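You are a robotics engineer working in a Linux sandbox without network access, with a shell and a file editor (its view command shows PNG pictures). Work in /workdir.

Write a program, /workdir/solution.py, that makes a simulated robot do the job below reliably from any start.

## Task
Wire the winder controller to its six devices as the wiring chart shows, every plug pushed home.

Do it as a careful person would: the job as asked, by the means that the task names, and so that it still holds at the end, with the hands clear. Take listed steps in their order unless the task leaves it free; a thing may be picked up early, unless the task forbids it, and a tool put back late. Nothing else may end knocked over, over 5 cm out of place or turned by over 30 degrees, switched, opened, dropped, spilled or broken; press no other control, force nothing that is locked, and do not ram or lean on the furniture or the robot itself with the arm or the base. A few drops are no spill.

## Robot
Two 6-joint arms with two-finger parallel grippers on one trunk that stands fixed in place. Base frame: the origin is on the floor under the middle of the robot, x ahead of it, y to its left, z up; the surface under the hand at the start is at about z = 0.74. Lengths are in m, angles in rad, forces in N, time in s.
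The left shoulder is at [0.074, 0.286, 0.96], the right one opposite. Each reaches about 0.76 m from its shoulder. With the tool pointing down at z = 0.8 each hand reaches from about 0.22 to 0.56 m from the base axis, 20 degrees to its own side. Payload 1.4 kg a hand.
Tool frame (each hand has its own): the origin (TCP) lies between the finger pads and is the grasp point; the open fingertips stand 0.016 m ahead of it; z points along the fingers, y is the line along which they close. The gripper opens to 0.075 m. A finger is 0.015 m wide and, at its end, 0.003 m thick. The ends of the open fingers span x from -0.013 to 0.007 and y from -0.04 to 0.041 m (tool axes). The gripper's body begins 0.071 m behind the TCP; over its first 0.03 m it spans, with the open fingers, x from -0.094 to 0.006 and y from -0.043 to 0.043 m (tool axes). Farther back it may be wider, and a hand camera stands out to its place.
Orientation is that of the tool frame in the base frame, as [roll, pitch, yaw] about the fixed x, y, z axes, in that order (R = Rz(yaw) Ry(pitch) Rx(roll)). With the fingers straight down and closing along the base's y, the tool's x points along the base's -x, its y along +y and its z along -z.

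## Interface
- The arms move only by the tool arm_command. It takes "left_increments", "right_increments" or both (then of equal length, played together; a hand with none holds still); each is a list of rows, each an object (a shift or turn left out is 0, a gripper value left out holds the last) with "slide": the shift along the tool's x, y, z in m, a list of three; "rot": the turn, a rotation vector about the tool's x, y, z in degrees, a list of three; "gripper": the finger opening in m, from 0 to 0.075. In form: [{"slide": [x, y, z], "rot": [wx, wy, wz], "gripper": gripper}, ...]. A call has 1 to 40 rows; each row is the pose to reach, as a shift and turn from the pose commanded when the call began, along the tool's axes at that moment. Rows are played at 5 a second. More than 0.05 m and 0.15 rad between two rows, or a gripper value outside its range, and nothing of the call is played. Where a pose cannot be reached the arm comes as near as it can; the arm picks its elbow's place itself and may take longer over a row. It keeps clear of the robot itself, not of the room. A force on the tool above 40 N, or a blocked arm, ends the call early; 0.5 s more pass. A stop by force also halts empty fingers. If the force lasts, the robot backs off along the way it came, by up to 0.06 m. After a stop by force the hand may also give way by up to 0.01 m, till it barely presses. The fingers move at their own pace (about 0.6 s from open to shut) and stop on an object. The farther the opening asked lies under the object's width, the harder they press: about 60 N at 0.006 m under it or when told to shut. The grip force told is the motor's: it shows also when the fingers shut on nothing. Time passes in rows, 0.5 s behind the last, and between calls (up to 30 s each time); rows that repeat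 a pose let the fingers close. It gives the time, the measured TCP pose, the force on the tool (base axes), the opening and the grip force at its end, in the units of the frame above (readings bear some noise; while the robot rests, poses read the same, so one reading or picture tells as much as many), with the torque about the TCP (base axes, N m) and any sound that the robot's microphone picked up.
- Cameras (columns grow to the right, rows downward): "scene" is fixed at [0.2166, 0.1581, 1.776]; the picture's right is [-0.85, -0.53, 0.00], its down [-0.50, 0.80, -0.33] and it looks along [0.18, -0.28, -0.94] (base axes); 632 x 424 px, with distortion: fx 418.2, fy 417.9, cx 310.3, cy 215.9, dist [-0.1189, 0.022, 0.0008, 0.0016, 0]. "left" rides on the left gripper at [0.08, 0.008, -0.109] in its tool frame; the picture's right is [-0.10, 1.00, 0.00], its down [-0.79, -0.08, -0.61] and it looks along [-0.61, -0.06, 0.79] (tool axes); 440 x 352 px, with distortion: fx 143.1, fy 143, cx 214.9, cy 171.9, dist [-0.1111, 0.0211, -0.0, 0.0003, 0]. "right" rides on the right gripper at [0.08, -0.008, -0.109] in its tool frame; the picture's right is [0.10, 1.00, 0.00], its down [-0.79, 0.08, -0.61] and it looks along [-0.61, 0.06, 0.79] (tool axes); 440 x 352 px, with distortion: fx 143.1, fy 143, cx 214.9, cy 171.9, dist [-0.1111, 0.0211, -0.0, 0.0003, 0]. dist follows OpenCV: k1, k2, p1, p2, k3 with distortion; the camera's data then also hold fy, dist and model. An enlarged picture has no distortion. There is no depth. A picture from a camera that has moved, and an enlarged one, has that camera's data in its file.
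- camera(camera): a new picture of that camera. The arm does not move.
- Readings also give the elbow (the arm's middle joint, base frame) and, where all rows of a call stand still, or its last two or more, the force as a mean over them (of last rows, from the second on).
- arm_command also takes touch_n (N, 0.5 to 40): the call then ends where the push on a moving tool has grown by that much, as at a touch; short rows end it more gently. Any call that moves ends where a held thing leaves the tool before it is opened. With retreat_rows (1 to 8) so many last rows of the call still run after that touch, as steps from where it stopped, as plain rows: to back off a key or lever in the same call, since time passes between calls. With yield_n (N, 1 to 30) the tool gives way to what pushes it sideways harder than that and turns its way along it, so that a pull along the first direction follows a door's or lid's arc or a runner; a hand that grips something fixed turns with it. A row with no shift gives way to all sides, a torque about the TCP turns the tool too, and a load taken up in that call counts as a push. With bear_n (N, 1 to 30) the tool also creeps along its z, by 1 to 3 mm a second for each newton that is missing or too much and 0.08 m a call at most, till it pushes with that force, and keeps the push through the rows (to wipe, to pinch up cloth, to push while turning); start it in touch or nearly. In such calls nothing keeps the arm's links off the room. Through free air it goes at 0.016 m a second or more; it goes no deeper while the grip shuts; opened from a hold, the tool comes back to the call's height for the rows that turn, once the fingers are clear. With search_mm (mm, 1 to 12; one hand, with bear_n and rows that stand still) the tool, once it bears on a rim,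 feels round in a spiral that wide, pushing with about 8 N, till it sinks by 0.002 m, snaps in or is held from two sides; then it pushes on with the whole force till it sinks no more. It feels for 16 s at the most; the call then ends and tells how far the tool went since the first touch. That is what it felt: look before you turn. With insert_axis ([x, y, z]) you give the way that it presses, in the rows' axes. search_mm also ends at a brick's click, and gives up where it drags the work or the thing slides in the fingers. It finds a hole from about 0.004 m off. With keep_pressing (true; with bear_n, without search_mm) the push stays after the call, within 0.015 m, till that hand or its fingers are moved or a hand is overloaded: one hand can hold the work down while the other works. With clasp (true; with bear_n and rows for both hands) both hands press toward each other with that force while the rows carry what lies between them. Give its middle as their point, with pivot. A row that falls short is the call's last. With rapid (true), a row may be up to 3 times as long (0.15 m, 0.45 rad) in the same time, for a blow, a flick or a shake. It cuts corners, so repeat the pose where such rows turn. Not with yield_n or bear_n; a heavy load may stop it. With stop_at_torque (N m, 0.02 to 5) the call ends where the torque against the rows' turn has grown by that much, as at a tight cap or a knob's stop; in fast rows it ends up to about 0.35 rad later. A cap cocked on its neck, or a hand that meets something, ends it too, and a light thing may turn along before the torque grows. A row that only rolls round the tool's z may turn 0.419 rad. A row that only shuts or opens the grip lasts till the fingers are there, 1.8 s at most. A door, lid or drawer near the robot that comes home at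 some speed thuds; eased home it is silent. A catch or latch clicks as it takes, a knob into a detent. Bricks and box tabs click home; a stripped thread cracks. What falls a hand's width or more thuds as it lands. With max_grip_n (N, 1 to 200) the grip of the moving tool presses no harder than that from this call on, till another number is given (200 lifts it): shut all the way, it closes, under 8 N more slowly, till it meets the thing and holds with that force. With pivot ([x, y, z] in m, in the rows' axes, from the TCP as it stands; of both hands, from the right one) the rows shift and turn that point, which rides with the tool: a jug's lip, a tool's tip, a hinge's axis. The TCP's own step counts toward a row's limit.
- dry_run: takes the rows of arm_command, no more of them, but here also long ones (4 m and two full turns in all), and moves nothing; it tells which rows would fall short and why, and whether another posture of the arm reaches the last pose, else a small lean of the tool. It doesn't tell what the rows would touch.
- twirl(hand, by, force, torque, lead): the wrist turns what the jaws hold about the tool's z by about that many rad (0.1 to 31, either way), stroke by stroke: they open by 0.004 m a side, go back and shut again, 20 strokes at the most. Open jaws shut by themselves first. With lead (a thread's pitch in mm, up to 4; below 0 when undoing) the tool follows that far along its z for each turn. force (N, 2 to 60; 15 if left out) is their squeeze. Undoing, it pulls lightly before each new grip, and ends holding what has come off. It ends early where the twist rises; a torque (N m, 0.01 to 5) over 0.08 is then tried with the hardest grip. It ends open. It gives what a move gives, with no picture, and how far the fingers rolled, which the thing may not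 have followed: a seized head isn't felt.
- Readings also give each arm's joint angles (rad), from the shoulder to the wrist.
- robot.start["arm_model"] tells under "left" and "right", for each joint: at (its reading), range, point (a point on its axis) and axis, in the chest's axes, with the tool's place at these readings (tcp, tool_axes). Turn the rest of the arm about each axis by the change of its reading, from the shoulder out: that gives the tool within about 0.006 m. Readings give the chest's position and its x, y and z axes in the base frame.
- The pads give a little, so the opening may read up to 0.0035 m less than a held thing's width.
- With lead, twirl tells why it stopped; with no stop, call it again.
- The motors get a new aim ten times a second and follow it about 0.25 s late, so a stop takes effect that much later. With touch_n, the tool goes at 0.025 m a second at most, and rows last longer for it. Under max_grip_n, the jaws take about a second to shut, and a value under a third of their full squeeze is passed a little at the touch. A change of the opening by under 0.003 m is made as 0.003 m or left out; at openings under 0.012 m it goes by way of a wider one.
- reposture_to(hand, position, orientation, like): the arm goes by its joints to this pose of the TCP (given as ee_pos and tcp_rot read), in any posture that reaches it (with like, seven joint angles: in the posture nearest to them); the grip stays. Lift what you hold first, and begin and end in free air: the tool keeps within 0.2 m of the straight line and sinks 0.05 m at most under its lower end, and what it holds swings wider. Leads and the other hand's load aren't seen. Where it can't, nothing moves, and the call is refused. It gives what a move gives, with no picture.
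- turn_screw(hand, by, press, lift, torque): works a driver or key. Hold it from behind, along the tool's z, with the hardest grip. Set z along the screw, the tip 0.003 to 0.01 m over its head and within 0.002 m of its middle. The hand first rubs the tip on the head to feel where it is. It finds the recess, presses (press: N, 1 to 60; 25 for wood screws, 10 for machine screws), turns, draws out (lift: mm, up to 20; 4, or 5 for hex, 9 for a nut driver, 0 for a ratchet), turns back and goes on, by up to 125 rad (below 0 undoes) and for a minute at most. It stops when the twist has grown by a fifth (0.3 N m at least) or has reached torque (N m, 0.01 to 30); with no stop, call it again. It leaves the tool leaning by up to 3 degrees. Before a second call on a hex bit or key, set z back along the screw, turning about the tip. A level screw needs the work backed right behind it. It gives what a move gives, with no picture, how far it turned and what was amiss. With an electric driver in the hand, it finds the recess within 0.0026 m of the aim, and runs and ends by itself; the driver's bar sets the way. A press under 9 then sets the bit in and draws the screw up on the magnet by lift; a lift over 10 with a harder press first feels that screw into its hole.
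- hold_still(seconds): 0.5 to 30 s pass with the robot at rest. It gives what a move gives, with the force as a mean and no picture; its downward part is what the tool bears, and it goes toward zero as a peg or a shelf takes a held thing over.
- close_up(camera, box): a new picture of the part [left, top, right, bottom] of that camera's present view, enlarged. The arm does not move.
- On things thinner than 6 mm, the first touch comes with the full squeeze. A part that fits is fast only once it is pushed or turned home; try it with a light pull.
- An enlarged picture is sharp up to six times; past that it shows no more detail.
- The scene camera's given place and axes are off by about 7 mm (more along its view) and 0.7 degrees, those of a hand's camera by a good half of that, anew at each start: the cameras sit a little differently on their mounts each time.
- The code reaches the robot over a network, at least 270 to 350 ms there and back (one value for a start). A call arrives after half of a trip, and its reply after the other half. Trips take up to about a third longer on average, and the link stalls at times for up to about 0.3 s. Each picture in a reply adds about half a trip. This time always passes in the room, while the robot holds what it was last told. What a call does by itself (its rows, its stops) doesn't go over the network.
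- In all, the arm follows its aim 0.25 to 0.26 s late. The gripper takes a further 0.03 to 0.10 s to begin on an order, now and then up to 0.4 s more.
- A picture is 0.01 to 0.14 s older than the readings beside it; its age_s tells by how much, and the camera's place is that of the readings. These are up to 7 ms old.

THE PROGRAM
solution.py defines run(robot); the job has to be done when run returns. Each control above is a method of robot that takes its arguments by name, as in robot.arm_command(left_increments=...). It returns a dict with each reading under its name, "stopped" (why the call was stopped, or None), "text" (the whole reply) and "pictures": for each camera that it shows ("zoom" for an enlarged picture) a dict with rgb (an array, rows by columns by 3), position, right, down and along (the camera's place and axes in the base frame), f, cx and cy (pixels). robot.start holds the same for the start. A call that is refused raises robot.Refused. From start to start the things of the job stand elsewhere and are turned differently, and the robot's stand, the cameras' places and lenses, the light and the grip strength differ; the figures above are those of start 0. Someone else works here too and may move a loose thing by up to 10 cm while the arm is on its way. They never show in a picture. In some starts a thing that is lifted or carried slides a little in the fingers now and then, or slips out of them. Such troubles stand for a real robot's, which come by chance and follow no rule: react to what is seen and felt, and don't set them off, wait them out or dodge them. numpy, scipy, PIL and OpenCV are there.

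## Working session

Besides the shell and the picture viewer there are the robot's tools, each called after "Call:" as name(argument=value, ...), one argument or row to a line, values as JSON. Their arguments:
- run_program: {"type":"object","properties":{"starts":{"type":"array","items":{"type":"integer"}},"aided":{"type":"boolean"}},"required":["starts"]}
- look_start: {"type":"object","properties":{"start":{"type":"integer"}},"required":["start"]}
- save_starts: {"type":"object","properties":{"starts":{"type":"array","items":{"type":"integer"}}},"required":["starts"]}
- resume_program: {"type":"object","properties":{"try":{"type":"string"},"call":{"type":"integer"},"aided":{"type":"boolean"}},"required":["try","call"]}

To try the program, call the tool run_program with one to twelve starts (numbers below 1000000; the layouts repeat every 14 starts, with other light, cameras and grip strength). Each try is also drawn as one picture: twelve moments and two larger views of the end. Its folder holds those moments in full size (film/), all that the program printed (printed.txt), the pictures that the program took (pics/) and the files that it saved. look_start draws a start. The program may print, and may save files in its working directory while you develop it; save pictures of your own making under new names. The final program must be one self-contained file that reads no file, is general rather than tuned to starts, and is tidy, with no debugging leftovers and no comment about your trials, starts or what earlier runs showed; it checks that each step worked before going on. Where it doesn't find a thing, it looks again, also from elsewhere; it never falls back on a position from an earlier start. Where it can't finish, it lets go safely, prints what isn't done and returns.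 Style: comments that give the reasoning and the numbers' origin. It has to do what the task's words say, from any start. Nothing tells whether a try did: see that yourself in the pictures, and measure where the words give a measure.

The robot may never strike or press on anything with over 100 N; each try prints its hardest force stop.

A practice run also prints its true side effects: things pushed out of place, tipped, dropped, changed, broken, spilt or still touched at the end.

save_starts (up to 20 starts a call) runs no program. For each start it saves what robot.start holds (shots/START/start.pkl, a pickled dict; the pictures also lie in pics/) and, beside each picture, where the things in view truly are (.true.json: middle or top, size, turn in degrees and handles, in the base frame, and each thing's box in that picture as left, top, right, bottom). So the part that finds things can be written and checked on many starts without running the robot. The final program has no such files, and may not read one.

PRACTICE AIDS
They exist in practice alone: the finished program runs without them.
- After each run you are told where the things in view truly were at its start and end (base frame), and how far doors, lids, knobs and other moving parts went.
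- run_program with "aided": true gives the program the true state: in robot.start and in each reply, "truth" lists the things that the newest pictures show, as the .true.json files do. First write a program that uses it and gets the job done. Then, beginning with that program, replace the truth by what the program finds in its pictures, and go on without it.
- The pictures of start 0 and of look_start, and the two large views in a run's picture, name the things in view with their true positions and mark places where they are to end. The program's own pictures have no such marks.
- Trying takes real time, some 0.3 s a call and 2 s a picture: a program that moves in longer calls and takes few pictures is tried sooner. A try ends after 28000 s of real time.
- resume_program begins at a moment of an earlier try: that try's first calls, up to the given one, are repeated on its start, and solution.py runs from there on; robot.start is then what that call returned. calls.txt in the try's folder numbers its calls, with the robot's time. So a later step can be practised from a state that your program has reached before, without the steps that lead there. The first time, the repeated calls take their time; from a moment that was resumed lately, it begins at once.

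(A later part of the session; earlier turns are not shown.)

```bash
cd /workdir; cat src/60_bench.py
```

```text
# ---- Looking round and getting about -------------------------------------------------------
# The controller stands ahead of the robot and the devices to both sides: the inward heading of each row.
ROW_HEADING = {"controller": 0.0, "left": rad(90), "right": rad(-90)}
BENCH_MIDDLE = np.array([0.39, -0.08, SOCKET_Z])   # the middle of the hands' reach, as the survey's first aim
BENCH_DEPTH = 0.31                                 # from the controller's face to the light trim of the bench's near edge


class Bench:
    """What is known of the bench, and the moves that keep clear of it."""

    def __init__(self, robot):
        self.robot = robot
        self.left, self.right = self.arms = [Arm(robot, side) for side in ("left", "right")]
        self.scene = View(robot.start["pictures"]["scene"])
        self.cell = Cell(self.arms)
        self.lying = {colour: [] for colour in COLOURS}    # frames of the loose plugs that have been seen
        self.cords = {}                                    # colour -> points along that lead
        self.crossings = np.zeros((0, 3))                  # where a cord runs over a loose plug
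        self.top_views = []                                # since anything was last moved, each with its hidden pixels
        self.seated = {}                                   # a socket's name (row, place in the row) -> colour
        self.unsure = {}                                   # of those, the ones to be looked at -> how far out is too far

    def socket(self, name):
        return self.cell.sockets(name[0])[name[1]]

    def seats(self, colour):
        return [seat(self.socket(name))[:3, 3] for name in self.seated if self.seated[name] == colour]

    def fixed(self, berth=True):
        plugs = [(seat(self.socket(name)), *PLUG_BOX) for name in self.seated]
        return Boxes([*[BERTH] * berth, *furniture(self.cell), *plugs])

    def before_controller(self, back, side):
        """Places on the bench, by their distance from the controller's face and to the left of its middle."""
        return carry(self.cell.row_frame("controller"), np.stack(np.broadcast_arrays(-back, side, LYING_Z - SOCKET_Z), -1))

    def back_and_side(self, points):
        """The other way round: those two distances of given places."""
        return (carry(inverse(self.cell.row_frame("controller")), points)[..., :2] * [-1, 1]).T

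    def travel(self, arm, goal, opening=None, held=None, tether=None, step=0.045):
        """Sends the hand to a pose by the shortest of some ways that keeps clear.

        held: a plug's frame in the tool's; tether: a point, and how far from it the hand may get.
        """
        if goal is not arm.rest:
            self.park(self.arms[arm is self.left])
        points = hand_points(arm, max(arm.width, opening or 0))
        if held is not None:
            points = np.concatenate([points, carry(held, PLUG_POINTS)])
        # Loose plugs and the cords' arches count as a layer over the bench.
        obstacles = Boxes([*self.fixed().boxes, (np.eye(4), (-1, -2, 0), (2, 2, BENCH_Z + 0.03))])
        start = arm.end
        ends = obstacles.clearance(np.array([start, goal]), points)
        best = math.inf, None
        for rise, by_joints, detour in itertools.product((0, 0.03, 0.07, 0.12, 0.2), (False, True), (0, 0.05, 0.12)):
            height = min(start[2, 3], goal[2, 3]) + rise
            first, last = (shifted(end, UP * max(0.0, height - end[2, 3])) for end in (start, goal))
            middle = between(first, last, 0.5)
            middle = shifted(middle, detour * unit(flat(BENCH_MIDDLE - 0.05 * AHEAD - middle[:3, 3])))
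            vias = [via for via in (first, *([middle] if detour else []), last)
                    if min(sum(gap(via, end)) for end in (start, goal)) > 0.001] + [goal]
            length = sum(gap(a, b)[0] for a, b in zip([start, *vias], vias)) + 0.02 * by_joints
            if length < best[0]:
                path = arm.path(vias, step, by_joints)
                cost = length + self.way_cost(arm, path, obstacles, points, ends, tether)
                best = min(best, (cost, path), key=lambda item: item[0])
        if best[0] > 50:
            raise Trouble(f"no clear way for the {arm.side} hand")
        arm.add(best[1], opening)

    @staticmethod
    def way_cost(arm, path, obstacles, points, ends, tether):
        """In m of detour. Near its ends a way need have no more room than they have."""
        start = arm.end
        path = np.concatenate([[arm.solve(start)], path])
        steps = np.abs(np.diff(path, axis=0)).max()
        tools = arm.reached(np.linspace(path[:-1], path[1:], 3)[1:].swapaxes(0, 1).reshape(-1, 6))
        if steps > 0.5 or arm.room(tools).min() < min(0.01, arm.room(start) - 0.01):
            return 100.0
        if tether:
            drawn = norm(tools[:, :3, 3] - tether[0])
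            if drawn.max() > max(tether[1], drawn[0] + 0.003, drawn[-1] + 0.003):
                return 100.0
        away = norm(tools[:, None, :3, 3] - [start[:3, 3], tools[-1, :3, 3]])
        wanted = np.minimum(0.03, (ends + 0.3 * away).min(1) - 0.002)
        lack = np.maximum(wanted - obstacles.clearance(tools, points), 0).max()
        return 100.0 if lack > 0.018 else 20 * lack + max(0.0, steps - 0.2)

    def park(self, arm):
        if not arm.parked:
            self.travel(arm, arm.rest)
            arm.arrive()
            arm.parked = True

    def view_from(self, arm, tool, point, zoom):
        """A picture of a point from a viewpoint, with the fingers open; None where the hand cannot get there."""
        if tool is None or self.fixed(berth=False).clearance(tool, hand_points(arm, FULL_OPEN)) < 0:
            return None
        try:
            self.travel(arm, tool, FULL_OPEN)
            return arm.look(point, zoom)
        except Trouble as trouble:                 # other viewpoints remain
            print("Trouble:", trouble)
            return None

    def view_of(self, arm, point, heading, slant, distance, zoom):
        return self.view_from(arm, arm.viewpoint(point, heading, slant, distance), point, zoom)

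    def find_row(self, arm, row, slant, distance, zoom):
        """Looks till a picture shows the row whole: again at the rings it saw, else along the bench for some."""
        heading = ROW_HEADING[row]
        inward, along = level(heading), level(heading + rad(90))
        first = (self.cell.row_frame(row)[:3, 3] if row in self.cell.rows
                 else BENCH_MIDDLE + inward * (0.14 if row == "controller" else 0.34))
        aims = [first + a * inward + b * along for a, b in ((0, 0), (0, 0.1), (0, -0.1), (0.1, 0), (-0.1, 0))]
        for attempt in range(8):
            aim = aims.pop(0) if aims else first
            view = self.view_of(arm, aim, heading + rad(12 * (attempt // 2 % 3) * (-1) ** attempt),
                                rad(slant), distance, zoom * 0.95 ** attempt)
            if view is not None:
                if row in self.cell.add(view):
                    return view
                rings = [carry(view.camera, ring[1]) for ring in view.rings if ring[0] == row]
                if rings:                          # their middle lies toward the missing ones, as seen from the aim
                    aims.insert(0, np.r_[(1.5 * np.mean(rings, 0) - 0.5 * aim)[:2], SOCKET_Z])
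        raise Trouble(f"the {row} sockets were not found")

    def survey(self):
        """Each hand looks at all three rows; the sockets and both arms' errors are fitted to what they saw."""
        # Row, swing off its heading and slant (degrees), distance, zoom. A swung look need not show the row whole.
        looks = {self.right: [("controller", 0, 62, 0.36, 1.9), ("controller", 20, 52, 0.3, 2), ("right", 0, 52, 0.3, 2),
                              ("right", 30, 48, 0.28, 2), ("left", 0, 60, 0.4, 2.4)],
                 self.left: [("right", 0, 62, 0.45, 3), ("controller", -20, 62, 0.34, 1.9), ("left", 0, 46, 0.3, 2),
                             ("left", -35, 50, 0.3, 2)]}
        for arm in looks:
            tips = []
            for row, swing, slant, distance, zoom in looks[arm]:
                if swing == 0:
                    self.find_row(arm, row, slant, distance, zoom)
                elif view := self.view_of(arm, self.cell.row_frame(row)[:3, 3], ROW_HEADING[row] + rad(swing),
                                          rad(slant), distance, zoom):
                    self.cell.add(view)
                if len(tips) < 3:
                    tips.append(arm.look(carry(arm.tool, finger_apexes(0).mean(0)), 4))
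            rays = find_apexes(tips)
            if rays is not None:
                self.cell.apexes[arm] = finger_apexes(tips[0].width), rays
        misfit = self.cell.fit()
        if misfit > 1.5:                           # pictures that agree leave under 0.5
            self.cell = Cell(self.arms)
            raise Trouble("the pictures of the sockets do not agree")
        for view in self.cell.views:
            self.note_plugs(view)
        print(f"survey: misfit {misfit:.2f}", {row: np.round(numbers, 3).tolist() for row, numbers in self.cell.rows.items()})  # dbg

    def scene_view(self, place):
        """The scene camera's picture of the chart, and a better place for that."""
        for extent in (CHART_RANGE, CHART_EXTENT):
            outline = self.scene.project(place + extent)
            box = np.clip([outline.min(0), outline.max(0)], 0, self.scene.rgb.shape[1::-1]).ravel().tolist()
            view = View(self.robot.close_up(camera="scene", box=box)["pictures"]["zoom"])
            place = chart_middle(view, place)
        return view, place

    def chart_views(self):
        """Pictures of the chart, each with a place near it: the scene camera's and a hand's by turns.
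        Each camera looks wide at first, and then at where the bars were seen."""
        for arm in self.arms:
            self.park(arm)
        view, place = self.scene_view(carry(self.cell.row_frame("controller"), CHART_MIDDLE))
        yield view, place
        # At rest, the arm next to the scene camera may hide the chart from it; so that arm moves out first.
        arms = sorted(self.arms, key=lambda arm: norm(arm.rest[:3, 3] - self.scene.eye))
        for arm, (slant, zoom) in itertools.product(arms, ((55, 1.7), (45, 2.1), (60, 2.1))):
            # The lower rows are the nearer and take more of the picture, so it is centred a row lower.
            if view := self.view_of(arm, place - 0.03 * UP, 0.0, rad(slant), 0.38, zoom):
                place = chart_middle(view, place)
                yield view, place
                view, place = self.scene_view(place)
                yield view, place

    def read_chart(self):
        """The wiring that the chart shows: colour -> the names of its two sockets."""
        devices = [(row, k) for row in ("left", "right") for k in range(ROW_COUNT[row])]
        labels, readings = {name: [] for name in devices}, []

        def note_labels(views):
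            for view, name in itertools.product(filter(None, views), devices):
                if norm(view.eye - self.socket(name)[:3, 3]) < 0.4 and (text := device_label(view, self.socket(name))):
                    labels[name].append(text)

        note_labels(self.cell.views)
        for count, (view, place) in enumerate(self.chart_views()):
            DEBUG(view, "chart")  # dbg
            readings += chart_readings(view, place)
            if count == 2:                         # the labels may be to blame, so they get a closer look too
                note_labels([self.view_of(arm, carry(self.cell.row_frame(arm.side), LABEL_MIDDLE), 0.0, rad(20), 0.28, 2.5)
                             for arm in self.arms])
            if match := match_chart(readings, labels):
                wiring, self.cell.chart = match
                print("chart at", np.round(carry(inverse(self.cell.row_frame("controller")), self.cell.chart[:3, 3]), 3), round(math.degrees(heading_of(self.cell.chart[:3, 0]))))  # dbg
                return wiring
        raise Trouble("the wiring chart could not be read")

    def hidden(self, view):
        """The pixels of the controller, chart and devices, and of the fingers."""
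        return hull_mask(view, Boxes(furniture(self.cell)).solids(), 2) | masks_of(view)["fingers"]

    def note_plugs(self, view):
        """Brings the list of loose plugs up to date with what a view shows."""
        hidden = hull_mask(view, self.fixed(berth=False).solids(), 1)

        def in_sight(plug):
            pixels = view.project(carry(plug, [[TAIL, 0, 0], [0, 0, 0], [NUT_FRONT, 0, 0]]))
            covered = pick_pixels(view, hidden | masks_of(view)["fingers"], pixels, outside=True)
            return not covered.any() and norm(plug[:3, 3] - view.eye) < 0.45

        view.plugs, view.sightings = {}, {}
        for colour in COLOURS:
            count, known = 2 - len(self.seats(colour)), self.lying[colour]
            view.sightings[colour] = find_plugs(view, colour, hidden) if count else []
            # A plug that is partly hidden by a cord is believed only where one was seen before.
            found = [fit_lying(view, plug)[0] for score, plug in view.sightings[colour]
                     if score > 0.7 or any(alike(plug, old) for old in known)]
            unseen = [old for old in known if not in_sight(old) and all(gap(old, plug)[0] > 0.03 for plug in found)]
            view.plugs[colour], self.lying[colour] = found, (found + unseen)[:count]

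    def look_down(self, aim, heading=0.0, slant=rad(12)):
        """Notes the plugs round a place on the bench, with the hand that is out if that can get near enough."""
        for arm, nearer in itertools.product(sorted(self.arms, key=lambda arm: arm.parked), (0.0, 0.07, 0.14)):
            tool = arm.viewpoint(aim + nearer * unit(flat(arm.chain.point[0] - aim)), heading, slant, 0.36, 30)
            # The picture's far part is the wider, so it is centred beyond the aim.
            if view := self.view_from(arm, tool, aim + 0.02 * level(heading), 2.1 + 3 * nearer):
                self.note_plugs(view)
                self.top_views.append((view, self.hidden(view)))
                return

    def note_cords(self):
        plugs = [*itertools.chain(*self.lying.values()), *(seat(self.socket(name)) for name in self.seated)]
        for colour in COLOURS:
            points, eyes = [np.zeros((0, 3))], [np.zeros((0, 3))]
            for view, hidden in self.top_views:
                # Nuts and pins glint as white as the white cord.
                metal = colour == "white" and hull_mask(view, [part for plug in plugs
                                                               for part in plug_solids(plug, 0.002)[:2]])
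                seen = cord_points(view, colour, hidden | metal)
                back, side = self.back_and_side(seen)
                points.append(seen[(-0.07 < back) & (back < BENCH_DEPTH) & (np.abs(side) < 0.42)])
                eyes.append(0 * points[-1] + view.eye)
            self.cords[colour] = raise_arches(np.concatenate(points), np.concatenate(eyes), self.seats(colour))
        # A cord that runs over a plug is as much in the way as an arch.
        self.crossings = np.reshape([plug[:3, 3] + 0.012 * UP for view, hidden in self.top_views for colour in COLOURS
                                     for plug in view.plugs[colour] if crossed(view, colour, plug, hidden)], (-1, 3))

    def look_round(self):
        """Two views from above bring the loose plugs and all cords up to date."""
        hand, self.top_views = min(self.arms, key=lambda arm: arm.parked).end[:3, 3], []
        for aim in sorted(self.before_controller(0.17, np.array([0.17, -0.17])), key=lambda aim: norm(aim - hand)):
            self.look_down(aim)
        self.note_cords()
        [DEBUG(view, "top", lying=self.lying, cords=self.cords, crossings=self.crossings) for view, hidden in self.top_views]  # dbg

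    def search(self, colour, bold):
        """Looks along the near edge, farther out and from aside, till a lead's loose plugs and most cord are seen.
        If no plug is seen plainly, a bold search makes do with the likeliest of the partly hidden ones."""
        for back, side, heading, slant in ((0.24, 0.15, 90, 20), (0.24, -0.15, -90, 20), (0.0, 0.3, 0, 22),
                                           (0.0, -0.3, 0, 22), (0.25, 0.0, 0, 5), (0.1, 0.0, 40, 30), (0.1, 0.0, -40, 30)):
            seen = len(np.unique(np.round(flat(self.cords[colour]) / 0.02), axis=0)) * 0.02
            if len(self.lying[colour]) + len(self.seats(colour)) < 2 or seen < 0.7 * LEAD_SPAN:
                self.look_down(self.before_controller(back, side), rad(heading), rad(slant))
                self.note_cords()
                DEBUG(self.top_views[-1][0], "top", lying=self.lying, cords=self.cords, crossings=self.crossings)  # dbg
        sightings = [sighting for view, _ in self.top_views for sighting in view.sightings[colour]]
        if bold and sightings and not self.lying[colour]:
            self.lying[colour] = [max(sightings, key=lambda sighting: sighting[0])[1]]
```

```bash
cd /workdir; cat src/70_hands.py
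```

```text
# ---- Handling a lead -----------------------------------------------------------------------
PIN_LENGTH = PIN_TIP - NUT_FRONT
PLUG_WIDTH = 0.0135, 0.0165                        # the 16 mm barrel reads 15; a cord caught beside it adds 2.5
CORD_WIDTH = 0.001, 0.0055                         # the pads give, so the 4.4 mm cord reads less
IN_HAND_SPREAD = np.array([0.004, 0.0007, 0.002, 0.1, 0.03])     # flat pads leave a plug free in their plane only
TWISTS = np.radians([0, 6, 12, 6, 0, -6, -12, -6])
BEFORE_FACE = -0.008                               # from here the camera sees both the pin and the hole
# Limits of the depth as read: a canted pin wedges at 4 to 6 mm, and one that is short of its catch is 8 mm in.
ON_RIM, WEDGED, HOME = 0.0025, 0.007, 0.0098
BESIDE_HOLE = 0.0045                               # a pin in the hole reads at most 3 mm off its axis
# How far a plug may seem to stand out: half way to one short of its catch, or less if it was not heard to snap in.
MOST_OUT, MOST_OUT_UNHEARD = 0.002, 0.001
HELD_BACK = 0.025                                  # a pull of 8 N holds the hand back this far; a free one errs by 10 mm
# Ways to draw a lead off the controller before it is lifted: distances before the face, and heights over the bench.
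# Lifted at the wall, it would jam under the seated plugs; behind it, in the crack under the housing.
OFF_THE_FRONT = (0.2, 0.1), (0.22, 0.3)
OFF_THE_BACK = (-0.2, 0.035), (-0.2, 0.04), (-0.2, 0.045), (-0.13, 0.15), (-0.1, 0.25)


class Push:
    """A held plug on its way into a socket. Depths are those of the pin's tip inside the face.

    A cant of two degrees jams the pin against any push that the arm can give. The soft wrist tips by
    that much for each 7 mm that its aim lies beyond the pin, so the aim only ever sweeps up from
    behind, while the force comes from winding up the joints. Twisting to and fro frees the rest.
    """

    def __init__(self, arm, socket, held, roll):
        self.arm, self.socket, self.held, self.roll = arm, socket, held, roll
        self.aside = np.zeros(3)                   # how far off the hole's middle the pin is to meet the face

    def tool_at(self, depth, twist=0.0):
        return seat(self.socket) @ back_by(PIN_LENGTH - np.asarray(depth)) @ rolled(self.roll + twist) @ inverse(self.held)

    @property
    def tip(self):
        return carry(inverse(self.socket) @ self.arm.tool @ self.held, PIN_TIP * AHEAD)

    @property
    def depth(self):
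        """As the motors read it, which is too deep by 0.4 mm for each newton of push."""
        return self.tip[0]

    def past(self, depth):
        """Whether the pin is that deep in the hole, and has not merely slid along the face."""
        return self.depth > depth and norm(self.tip[1:]) < BESIDE_HOLE

    def bear(self, depths, forces=0.0, twisting=False, aside=0.0, slope=0.0):
        """Adds rows that aim at these depths and bear along the socket, or on a slope down from it, with these forces."""
        depths, forces = np.broadcast_arrays(depths, forces)
        free = twisting * TWISTS[self.arm.room(self.tool_at(ON_RIM, TWISTS)) > 0.02]
        twists = np.clip(np.resize(TWISTS, len(depths)), free.min(initial=0), free.max(initial=0))
        path = self.arm.solve(shifted(self.tool_at(depths, twists), aside))
        self.arm.add(path, winding=self.arm.winding(path, self.held[:3, 3],
                                                    np.outer(forces, self.socket[:3, 0] - slope * UP)))

    def enter(self):
        """Takes bearings just before the face till the pin is near the hole, then sets it in with a light push.

        The aim never goes back: joints that reverse would take up their friction, each in its own time.
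        """
        for _ in range(4):
            self.bear(np.clip(self.depth, [-0.005, -0.003], 0.0), aside=self.aside)
            self.arm.play()
            STATE(self, "before")  # dbg
            self.arm.take_bearings()
            if norm((self.tip - self.aside @ self.socket[:3, :3])[1:]) < BESIDE_HOLE:
                break
        self.bear(np.clip(self.depth, [-0.0005, 0.0015, 0.0015], 0.0015), aside=self.aside)
        self.bear(np.linspace(0.001, 0.003, 9), np.minimum(np.arange(3, 12), 8), twisting=True, aside=self.aside)

    def drive(self, depth):
        """Pushes on from a depth, ever harder; tells whether the plug was heard to snap in."""
        for force, least in ((24, ON_RIM), (29, WEDGED), (33, HOME)):      # the robot stops at 40 N
            end = np.clip(depth + 0.002, 0.01, PIN_LENGTH)
            self.bear(np.linspace(depth, end, 13), force * np.minimum(np.linspace(0.45, 1.4, 13), 1), twisting=True)
            self.bear([end, end], [10, 3])         # eased off, the depth reads true
            self.arm.play()
            STATE(self, f"drive {force}")  # dbg
            if "snap" in self.arm.heard or not self.past(least):
                break
            depth = self.depth - 0.002
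        # A pin that slid away over the face will slide the same way again: from farther back, that takes it over the hole.
        if self.depth < ON_RIM:
            self.aside -= 0.0015 * self.socket[:3, 1:3] @ unit(self.tip[1:])
        return "snap" in self.arm.heard

    def withdraw(self, forces=(2, 6, 12), slope=0.0):
        """Draws the pin out, pulling harder as long as it sticks; tells whether it came."""
        for force in forces:
            self.bear([self.depth - 0.003], np.linspace(0, -force, 9), twisting=True, slope=slope)
            self.arm.play()
            STATE(self, f"pull {force}")  # dbg
            if self.depth < -0.002:
                return True
        return False


class Hands(Bench):
    """Taking, laying and plugging in. Each of these checks itself, and raises Trouble if it didn't work."""

    def pinch(self, arm, tool, grasp, widths, up):
        """Goes down to a grasp's pose and shuts the fingers."""
        # The fingers narrow while their tips are still above any cord that lies alongside, so as not to catch it.
        above = shifted(tool, max(0.0, grasp.depth - 0.001) * up)
        arm.follow([shifted(tool, 0.02 * up), above, above], grasp.opening, step=0.01)
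        arm.play()
        short = (arm.tool - above)[:3, 3] @ up
        if short < 0.005:
            arm.grip(grasp.narrow)
            arm.follow([shifted(tool, -0.001 * up)] * 3)
            arm.grip(0.0)
            arm.play()
        print("  down", np.round((arm.tool - tool)[:3, 3] * 1000, 1), f"short {short * 1000:.1f} width {arm.width * 1000:.1f}", arm.hitch or "")  # dbg
        if not widths[0] < arm.width < widths[1]:
            DEBUG(arm.look(tool[:3, 3], 2), "bad grip")  # dbg
            self.let_go(arm, up)
            raise Trouble("the fingers were held up" if short >= 0.005 else "the fingers shut on the wrong thing")

    def lift(self, arm, lying, grasp, widths):
        """Takes what lies on the bench with this frame, and draws the hand back the way it came."""
        up = lying[:3, :3] @ grasp.way
        self.pinch(arm, lying @ grasp.take, grasp, widths, up)
        arm.follow([shifted(arm.end, norm(HOVER) * up)], step=0.02)

    def hover(self, arm, lying, grasp):
        """Sends the hand over what it is to take, with the fingers wide of the camera's view unless the trunk is near."""
        tool, opening = hovering(lying, grasp), max(0.045, grasp.opening)
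        if TRUNK.clearance(tool, hand_points(arm, FULL_OPEN)) < 0.02:
            opening = grasp.opening
            arm.grip(opening)
            arm.arrive()
        self.travel(arm, tool, opening)

    def take_plug(self, arm, colour, plug, grasp):
        """Picks a plug up and gives its frame in the tool's."""
        self.hover(arm, plug, grasp)
        view = arm.look(plug[:3, 3], 3.5)
        self.note_plugs(view)
        DEBUG(view, "hover", plug=(view.plugs[colour] or [plug])[0])  # dbg
        near = [other for other in view.plugs[colour] if alike(plug, other)]
        if not near:
            raise Trouble(f"the {colour} plug is no longer where it was seen")
        print("  plug", np.round(near[0][:3, 3] * 1000, 1), "moved", np.round((near[0] - plug)[:3, 3] * 1000, 1))  # dbg
        self.lift(arm, near[0], grasp, PLUG_WIDTH)
        self.lying[colour] = [other for other in self.lying[colour] if other is not near[0]]
        return inverse(grasp.hold)

    def take_cord(self, arm, colour, stretch, grasp):
        """Picks a cord up at a straight stretch."""
        self.hover(arm, stretch, grasp)
        view = arm.look(stretch[:3, 3], 2.5)
        DEBUG(view, "cord", plug=stretch)  # dbg
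        # A cord that is draped over another is higher than was assumed, and so was seen some way off its place.
        points = cord_points(view, colour, self.hidden(view))
        seen = straight_stretch(points, min(points, key=lambda point: norm(point - stretch[:3, 3]), default=stretch[:3, 3]))
        if seen is None or gap(seen, stretch)[0] > 0.03 or abs(seen[:3, 0] @ stretch[:3, 0]) < 0.9:
            raise Trouble(f"the {colour} cord is no longer where it was seen")
        self.lift(arm, shifted(stretch, seen[:3, 3] - stretch[:3, 3]), grasp, CORD_WIDTH)

    @staticmethod
    def held_plug(view, colour, held):
        """How a plug truly lies in the fingers: its frame in the tool's, and the share of its edges that bear this out."""
        if view.width < PLUG_WIDTH[0]:
            raise Trouble(f"the {colour} plug slipped out of the fingers")
        expected = view.tool @ held
        plug, share = fit_plug(view, expected, expected, IN_HAND_SPREAD)
        if share < 0.75:                           # it may have slid or tipped, farther than a fit reaches
            slides = np.array(list(itertools.product(np.arange(-0.016, 0.0161, 0.002), [0],
                                                     np.arange(-0.008, 0.0081, 0.002))))
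            plugs = (expected @ pose(turn(ACROSS, np.radians(np.arange(-60, 61, 6)))[:, None], slides)).reshape(-1, 4, 4)
            starts = plugs[np.argsort(-plug_likeness(view, colour, plugs))[:24:3]]
            other, more = max((fit_plug(view, start, start, IN_HAND_SPREAD) for start in starts), key=lambda fit: fit[1])
            if more > max(0.7, share + 0.1):
                plug, share = other, more
            print(f"  other fit {more:.2f}")  # dbg
        moved = inverse(expected) @ plug  # dbg
        print("  in hand", np.round(moved[:3, 3] * 1000, 1), np.round(np.degrees(turn_vector(moved[:3, :3])), 1), f"{share:.2f}", view.width)  # dbg
        return inverse(view.tool) @ plug, share

    @staticmethod
    def let_go(arm, way):
        """Opens the fingers with no load on them, and draws the hand back."""
        arm.follow([arm.end] * 2)
        arm.grip(0.028)
        arm.follow([shifted(arm.end, 0.045 * way)], step=0.02)

    def put_down(self, arm, held, plug, tether=None):
        """Lays the held plug on the bench and lets go of it."""
        tool = plug @ inverse(held)
        self.travel(arm, shifted(tool, HOVER), held=held, tether=tether)
        arm.follow([shifted(tool, 0.002 * UP)], step=0.015)
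        self.let_go(arm, UP)
        arm.arrive()

    def move_lead(self, arm, tool, held, step):
        """Takes a held lead as near to a pose as the arm allows; a pose that has no room is left out."""
        tool, cost = eased(arm, tool)
        print("  lay", np.round(tool[:3, 3], 3), f"{cost:.1f}") if cost else None  # dbg
        if cost < 50 and self.fixed().clearance(tool, hand_points(arm, arm.width)) > 0.01:
            self.travel(arm, tool, held=held, step=step)

    def draw_out(self, arm, colour, length, top, held):
        """Lifts a lead out from under other cords till it hangs, and on to the top pose. One that is caught is
        slackened and pulled from elsewhere, and in the end put back."""
        start = arm.end
        backs, sides = self.back_and_side(self.cords[colour])
        at_wall = ((backs < 0.06) & (np.abs(sides) < 0.22)).any()
        back, side = self.back_and_side(start[:3, 3])
        behind = back < -0.04
        way = OFF_THE_BACK if behind else OFF_THE_FRONT
        pulls = [(way if at_wall or behind else (), side), (way, side + math.copysign(0.12, side)),
                 (OFF_THE_FRONT, -side / 2)]
        # A plugged-in lead that spans this one rides up on its far plug, and slips off within 0.17 m.
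        clear = 0.17 if self.seated else 0.05
        for way, side in pulls:
            tool = start
            for back, height in way:
                tool = pose(start[:3, :3], flat(self.before_controller(back, side)) + (BENCH_Z + min(height, length)) * UP)
                self.move_lead(arm, tool, held, 0.025)
                if arm.hitch and arm.play():       # a stop has left the command unsure, and here the lead is slack again
                    arm.take_bearings()
            # It hangs well inside the bench's edge, where it would stay on the bench if it slipped.
            over = self.before_controller(min(self.back_and_side(tool[:3, 3])[0], BENCH_DEPTH - 0.11), side)
            for tool, step in ((hoisted(arm, tool, over, length, clear), 0.04), (top, 0.025)):
                self.move_lead(arm, tool, held, step)
                aim = arm.end
                free = arm.play() and gap(arm.tool, aim)[0] < HELD_BACK
                print("  hoist", np.round(aim[:3, 3], 3), np.round((arm.tool - aim)[:3, 3] * 1000), arm.force, arm.width, arm.hitch or "")  # dbg
                if arm.width < CORD_WIDTH[0]:
                    raise Trouble(f"the {colour} lead slipped out of the fingers")
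                if not free:
                    break
            else:
                return arm.take_bearings()
        self.travel(arm, start, held=held)
        arm.follow([shifted(start, -0.6 * HOVER)])
        self.let_go(arm, UP)
        arm.arrive()
        raise Caught(f"the {colour} lead is caught")

    def lay(self, arm, colour, length, spot, end, held):
        """Draws a lead out, and lays it down on top of the others.

        The plug at that length from the hand touches down on the spot; the hand ends at the end pose.
        """
        top = hoisted(arm, end, spot, length)
        self.draw_out(arm, colour, length, top, held)
        # The hand comes down in an arc round the spot with the lead nearly taut: slack would topple the plug any way.
        away, radius = flat(end[:3, 3] - spot), 0.92 * length
        out = 0.7 * min(radius, norm(away))
        halfway = flat(spot) + out * unit(away) + (BENCH_Z + math.sqrt(radius ** 2 - out ** 2)) * UP
        self.move_lead(arm, shifted(top, -0.035 * UP), held, 0.015)
        self.move_lead(arm, pose(between(top, end, 0.5)[:3, :3], halfway), held, 0.035)
        self.travel(arm, end, held=held, step=0.03)

    def insert(self, arm, colour, name, held, tether):
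        """Pushes the held plug home and lets go of it."""
        push = Push(arm, self.socket(name), held, push_cost(arm, self.socket(name), inverse(held), self.fixed())[1])
        self.travel(arm, push.tool_at(PIN_LENGTH - LEAD_IN), held=held, tether=tether)
        for _ in range(4):
            arm.follow([push.tool_at(BEFORE_FACE)], step=0.0125)
            view = arm.look(push.socket[:3, 3], 4)
            if gap(view.tool, push.tool_at(BEFORE_FACE))[0] > HELD_BACK + 0.01:
                raise Caught(f"the {colour} lead does not reach its socket")
            push.held, share = self.held_plug(view, colour, push.held)
            seen, score = fit_socket(view, name[0], push.socket, view.tool @ push.held)
            print("  socket", np.round((inverse(push.socket) @ seen)[:3, 3] * 1000, 1), f"{score:.2f}", "depth", round(push.depth * 1000, 1))  # dbg
            DEBUG(view, "near", plug=view.tool @ push.held, socket=seen)  # dbg
            if score > 0.7:
                push.socket = seen
            elif share < 0.6:
                raise Trouble(f"the {colour} plug has shifted in the fingers")
            home = push.tool_at(PIN_LENGTH)
            if min(arm.room(home), self.fixed().clearance(home, hand_points(arm, arm.width))) < 0:
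                raise Trouble(f"the {colour} plug cannot be pushed home as it is held")
            # After a large correction the pin's place is looked at once more.
            if gap(view.tool, push.tool_at(BEFORE_FACE))[1] > rad(6):
                continue
            push.enter()
            snapped = push.drive(0.001)
            if snapped or push.past(HOME) or not push.withdraw():
                self.seated[name] = colour
                if not snapped:
                    self.unsure[name] = MOST_OUT_UNHEARD
                return self.leave(push)
            # With a run-up, every joint has taken up its friction by the time of the next look.
            arm.follow([push.tool_at(-0.024)], step=0.01)
        raise Trouble(f"the {colour} plug did not go home")

    def leave(self, push):
        """Takes the load off a plug that is in its socket, and lets go of it."""
        push.bear([min(push.depth + 0.001, PIN_LENGTH)])
        self.let_go(push.arm, -push.arm.end[:3, 2])

    def take_seated(self, arm, name, grasp, out):
        """Takes hold of a plug that stands so far out of its socket."""
        roll = push_cost(arm, self.socket(name), grasp.hold, self.fixed())[1]
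        plug = seat(self.socket(name)) @ back_by(out)
        up = (plug @ rolled(roll))[:3, 2]
        self.travel(arm, shifted(plug @ rolled(roll) @ grasp.hold, 0.04 * up), 0.045)
        view = arm.look(plug[:3, 3], 3.5)
        seen, score = fit_socket(view, name[0], self.socket(name), plug)
        DEBUG(view, "again", plug=plug, socket=seen)  # dbg
        socket = seen if score > 0.7 else self.socket(name)
        plug = seat(socket) @ back_by(out) @ rolled(roll)
        self.pinch(arm, plug @ grasp.hold, grasp, PLUG_WIDTH, up)
        return Push(arm, socket, inverse(arm.tool) @ plug, roll)

    def push_again(self, arm, name, grasp, out):
        push = self.take_seated(arm, name, grasp, out)
        push.drive(PIN_LENGTH - out - 0.002)
        self.leave(push)

    def unplug(self, arm, name, grasp):
        """Pulls a plug out of its socket and gives its frame in the tool's."""
        self.unsure[name] = MOST_OUT
        push = self.take_seated(arm, name, grasp, 0.0)
        # Set free, the wound-up wrist swings back by 5 mm a newton and a third as far down: hence small steps, and upward.
        if not push.withdraw((16, 19, 22, 25, 28, 32), slope=0.35):
            self.leave(push)
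            raise Trouble(f"the {self.seated[name]} plug did not come out")
        del self.seated[name], self.unsure[name]
        arm.follow([shifted(push.tool_at(PIN_LENGTH - LEAD_IN), 0.03 * UP)], step=0.015)
        if arm.play():
            arm.take_bearings()
        return push.held
```

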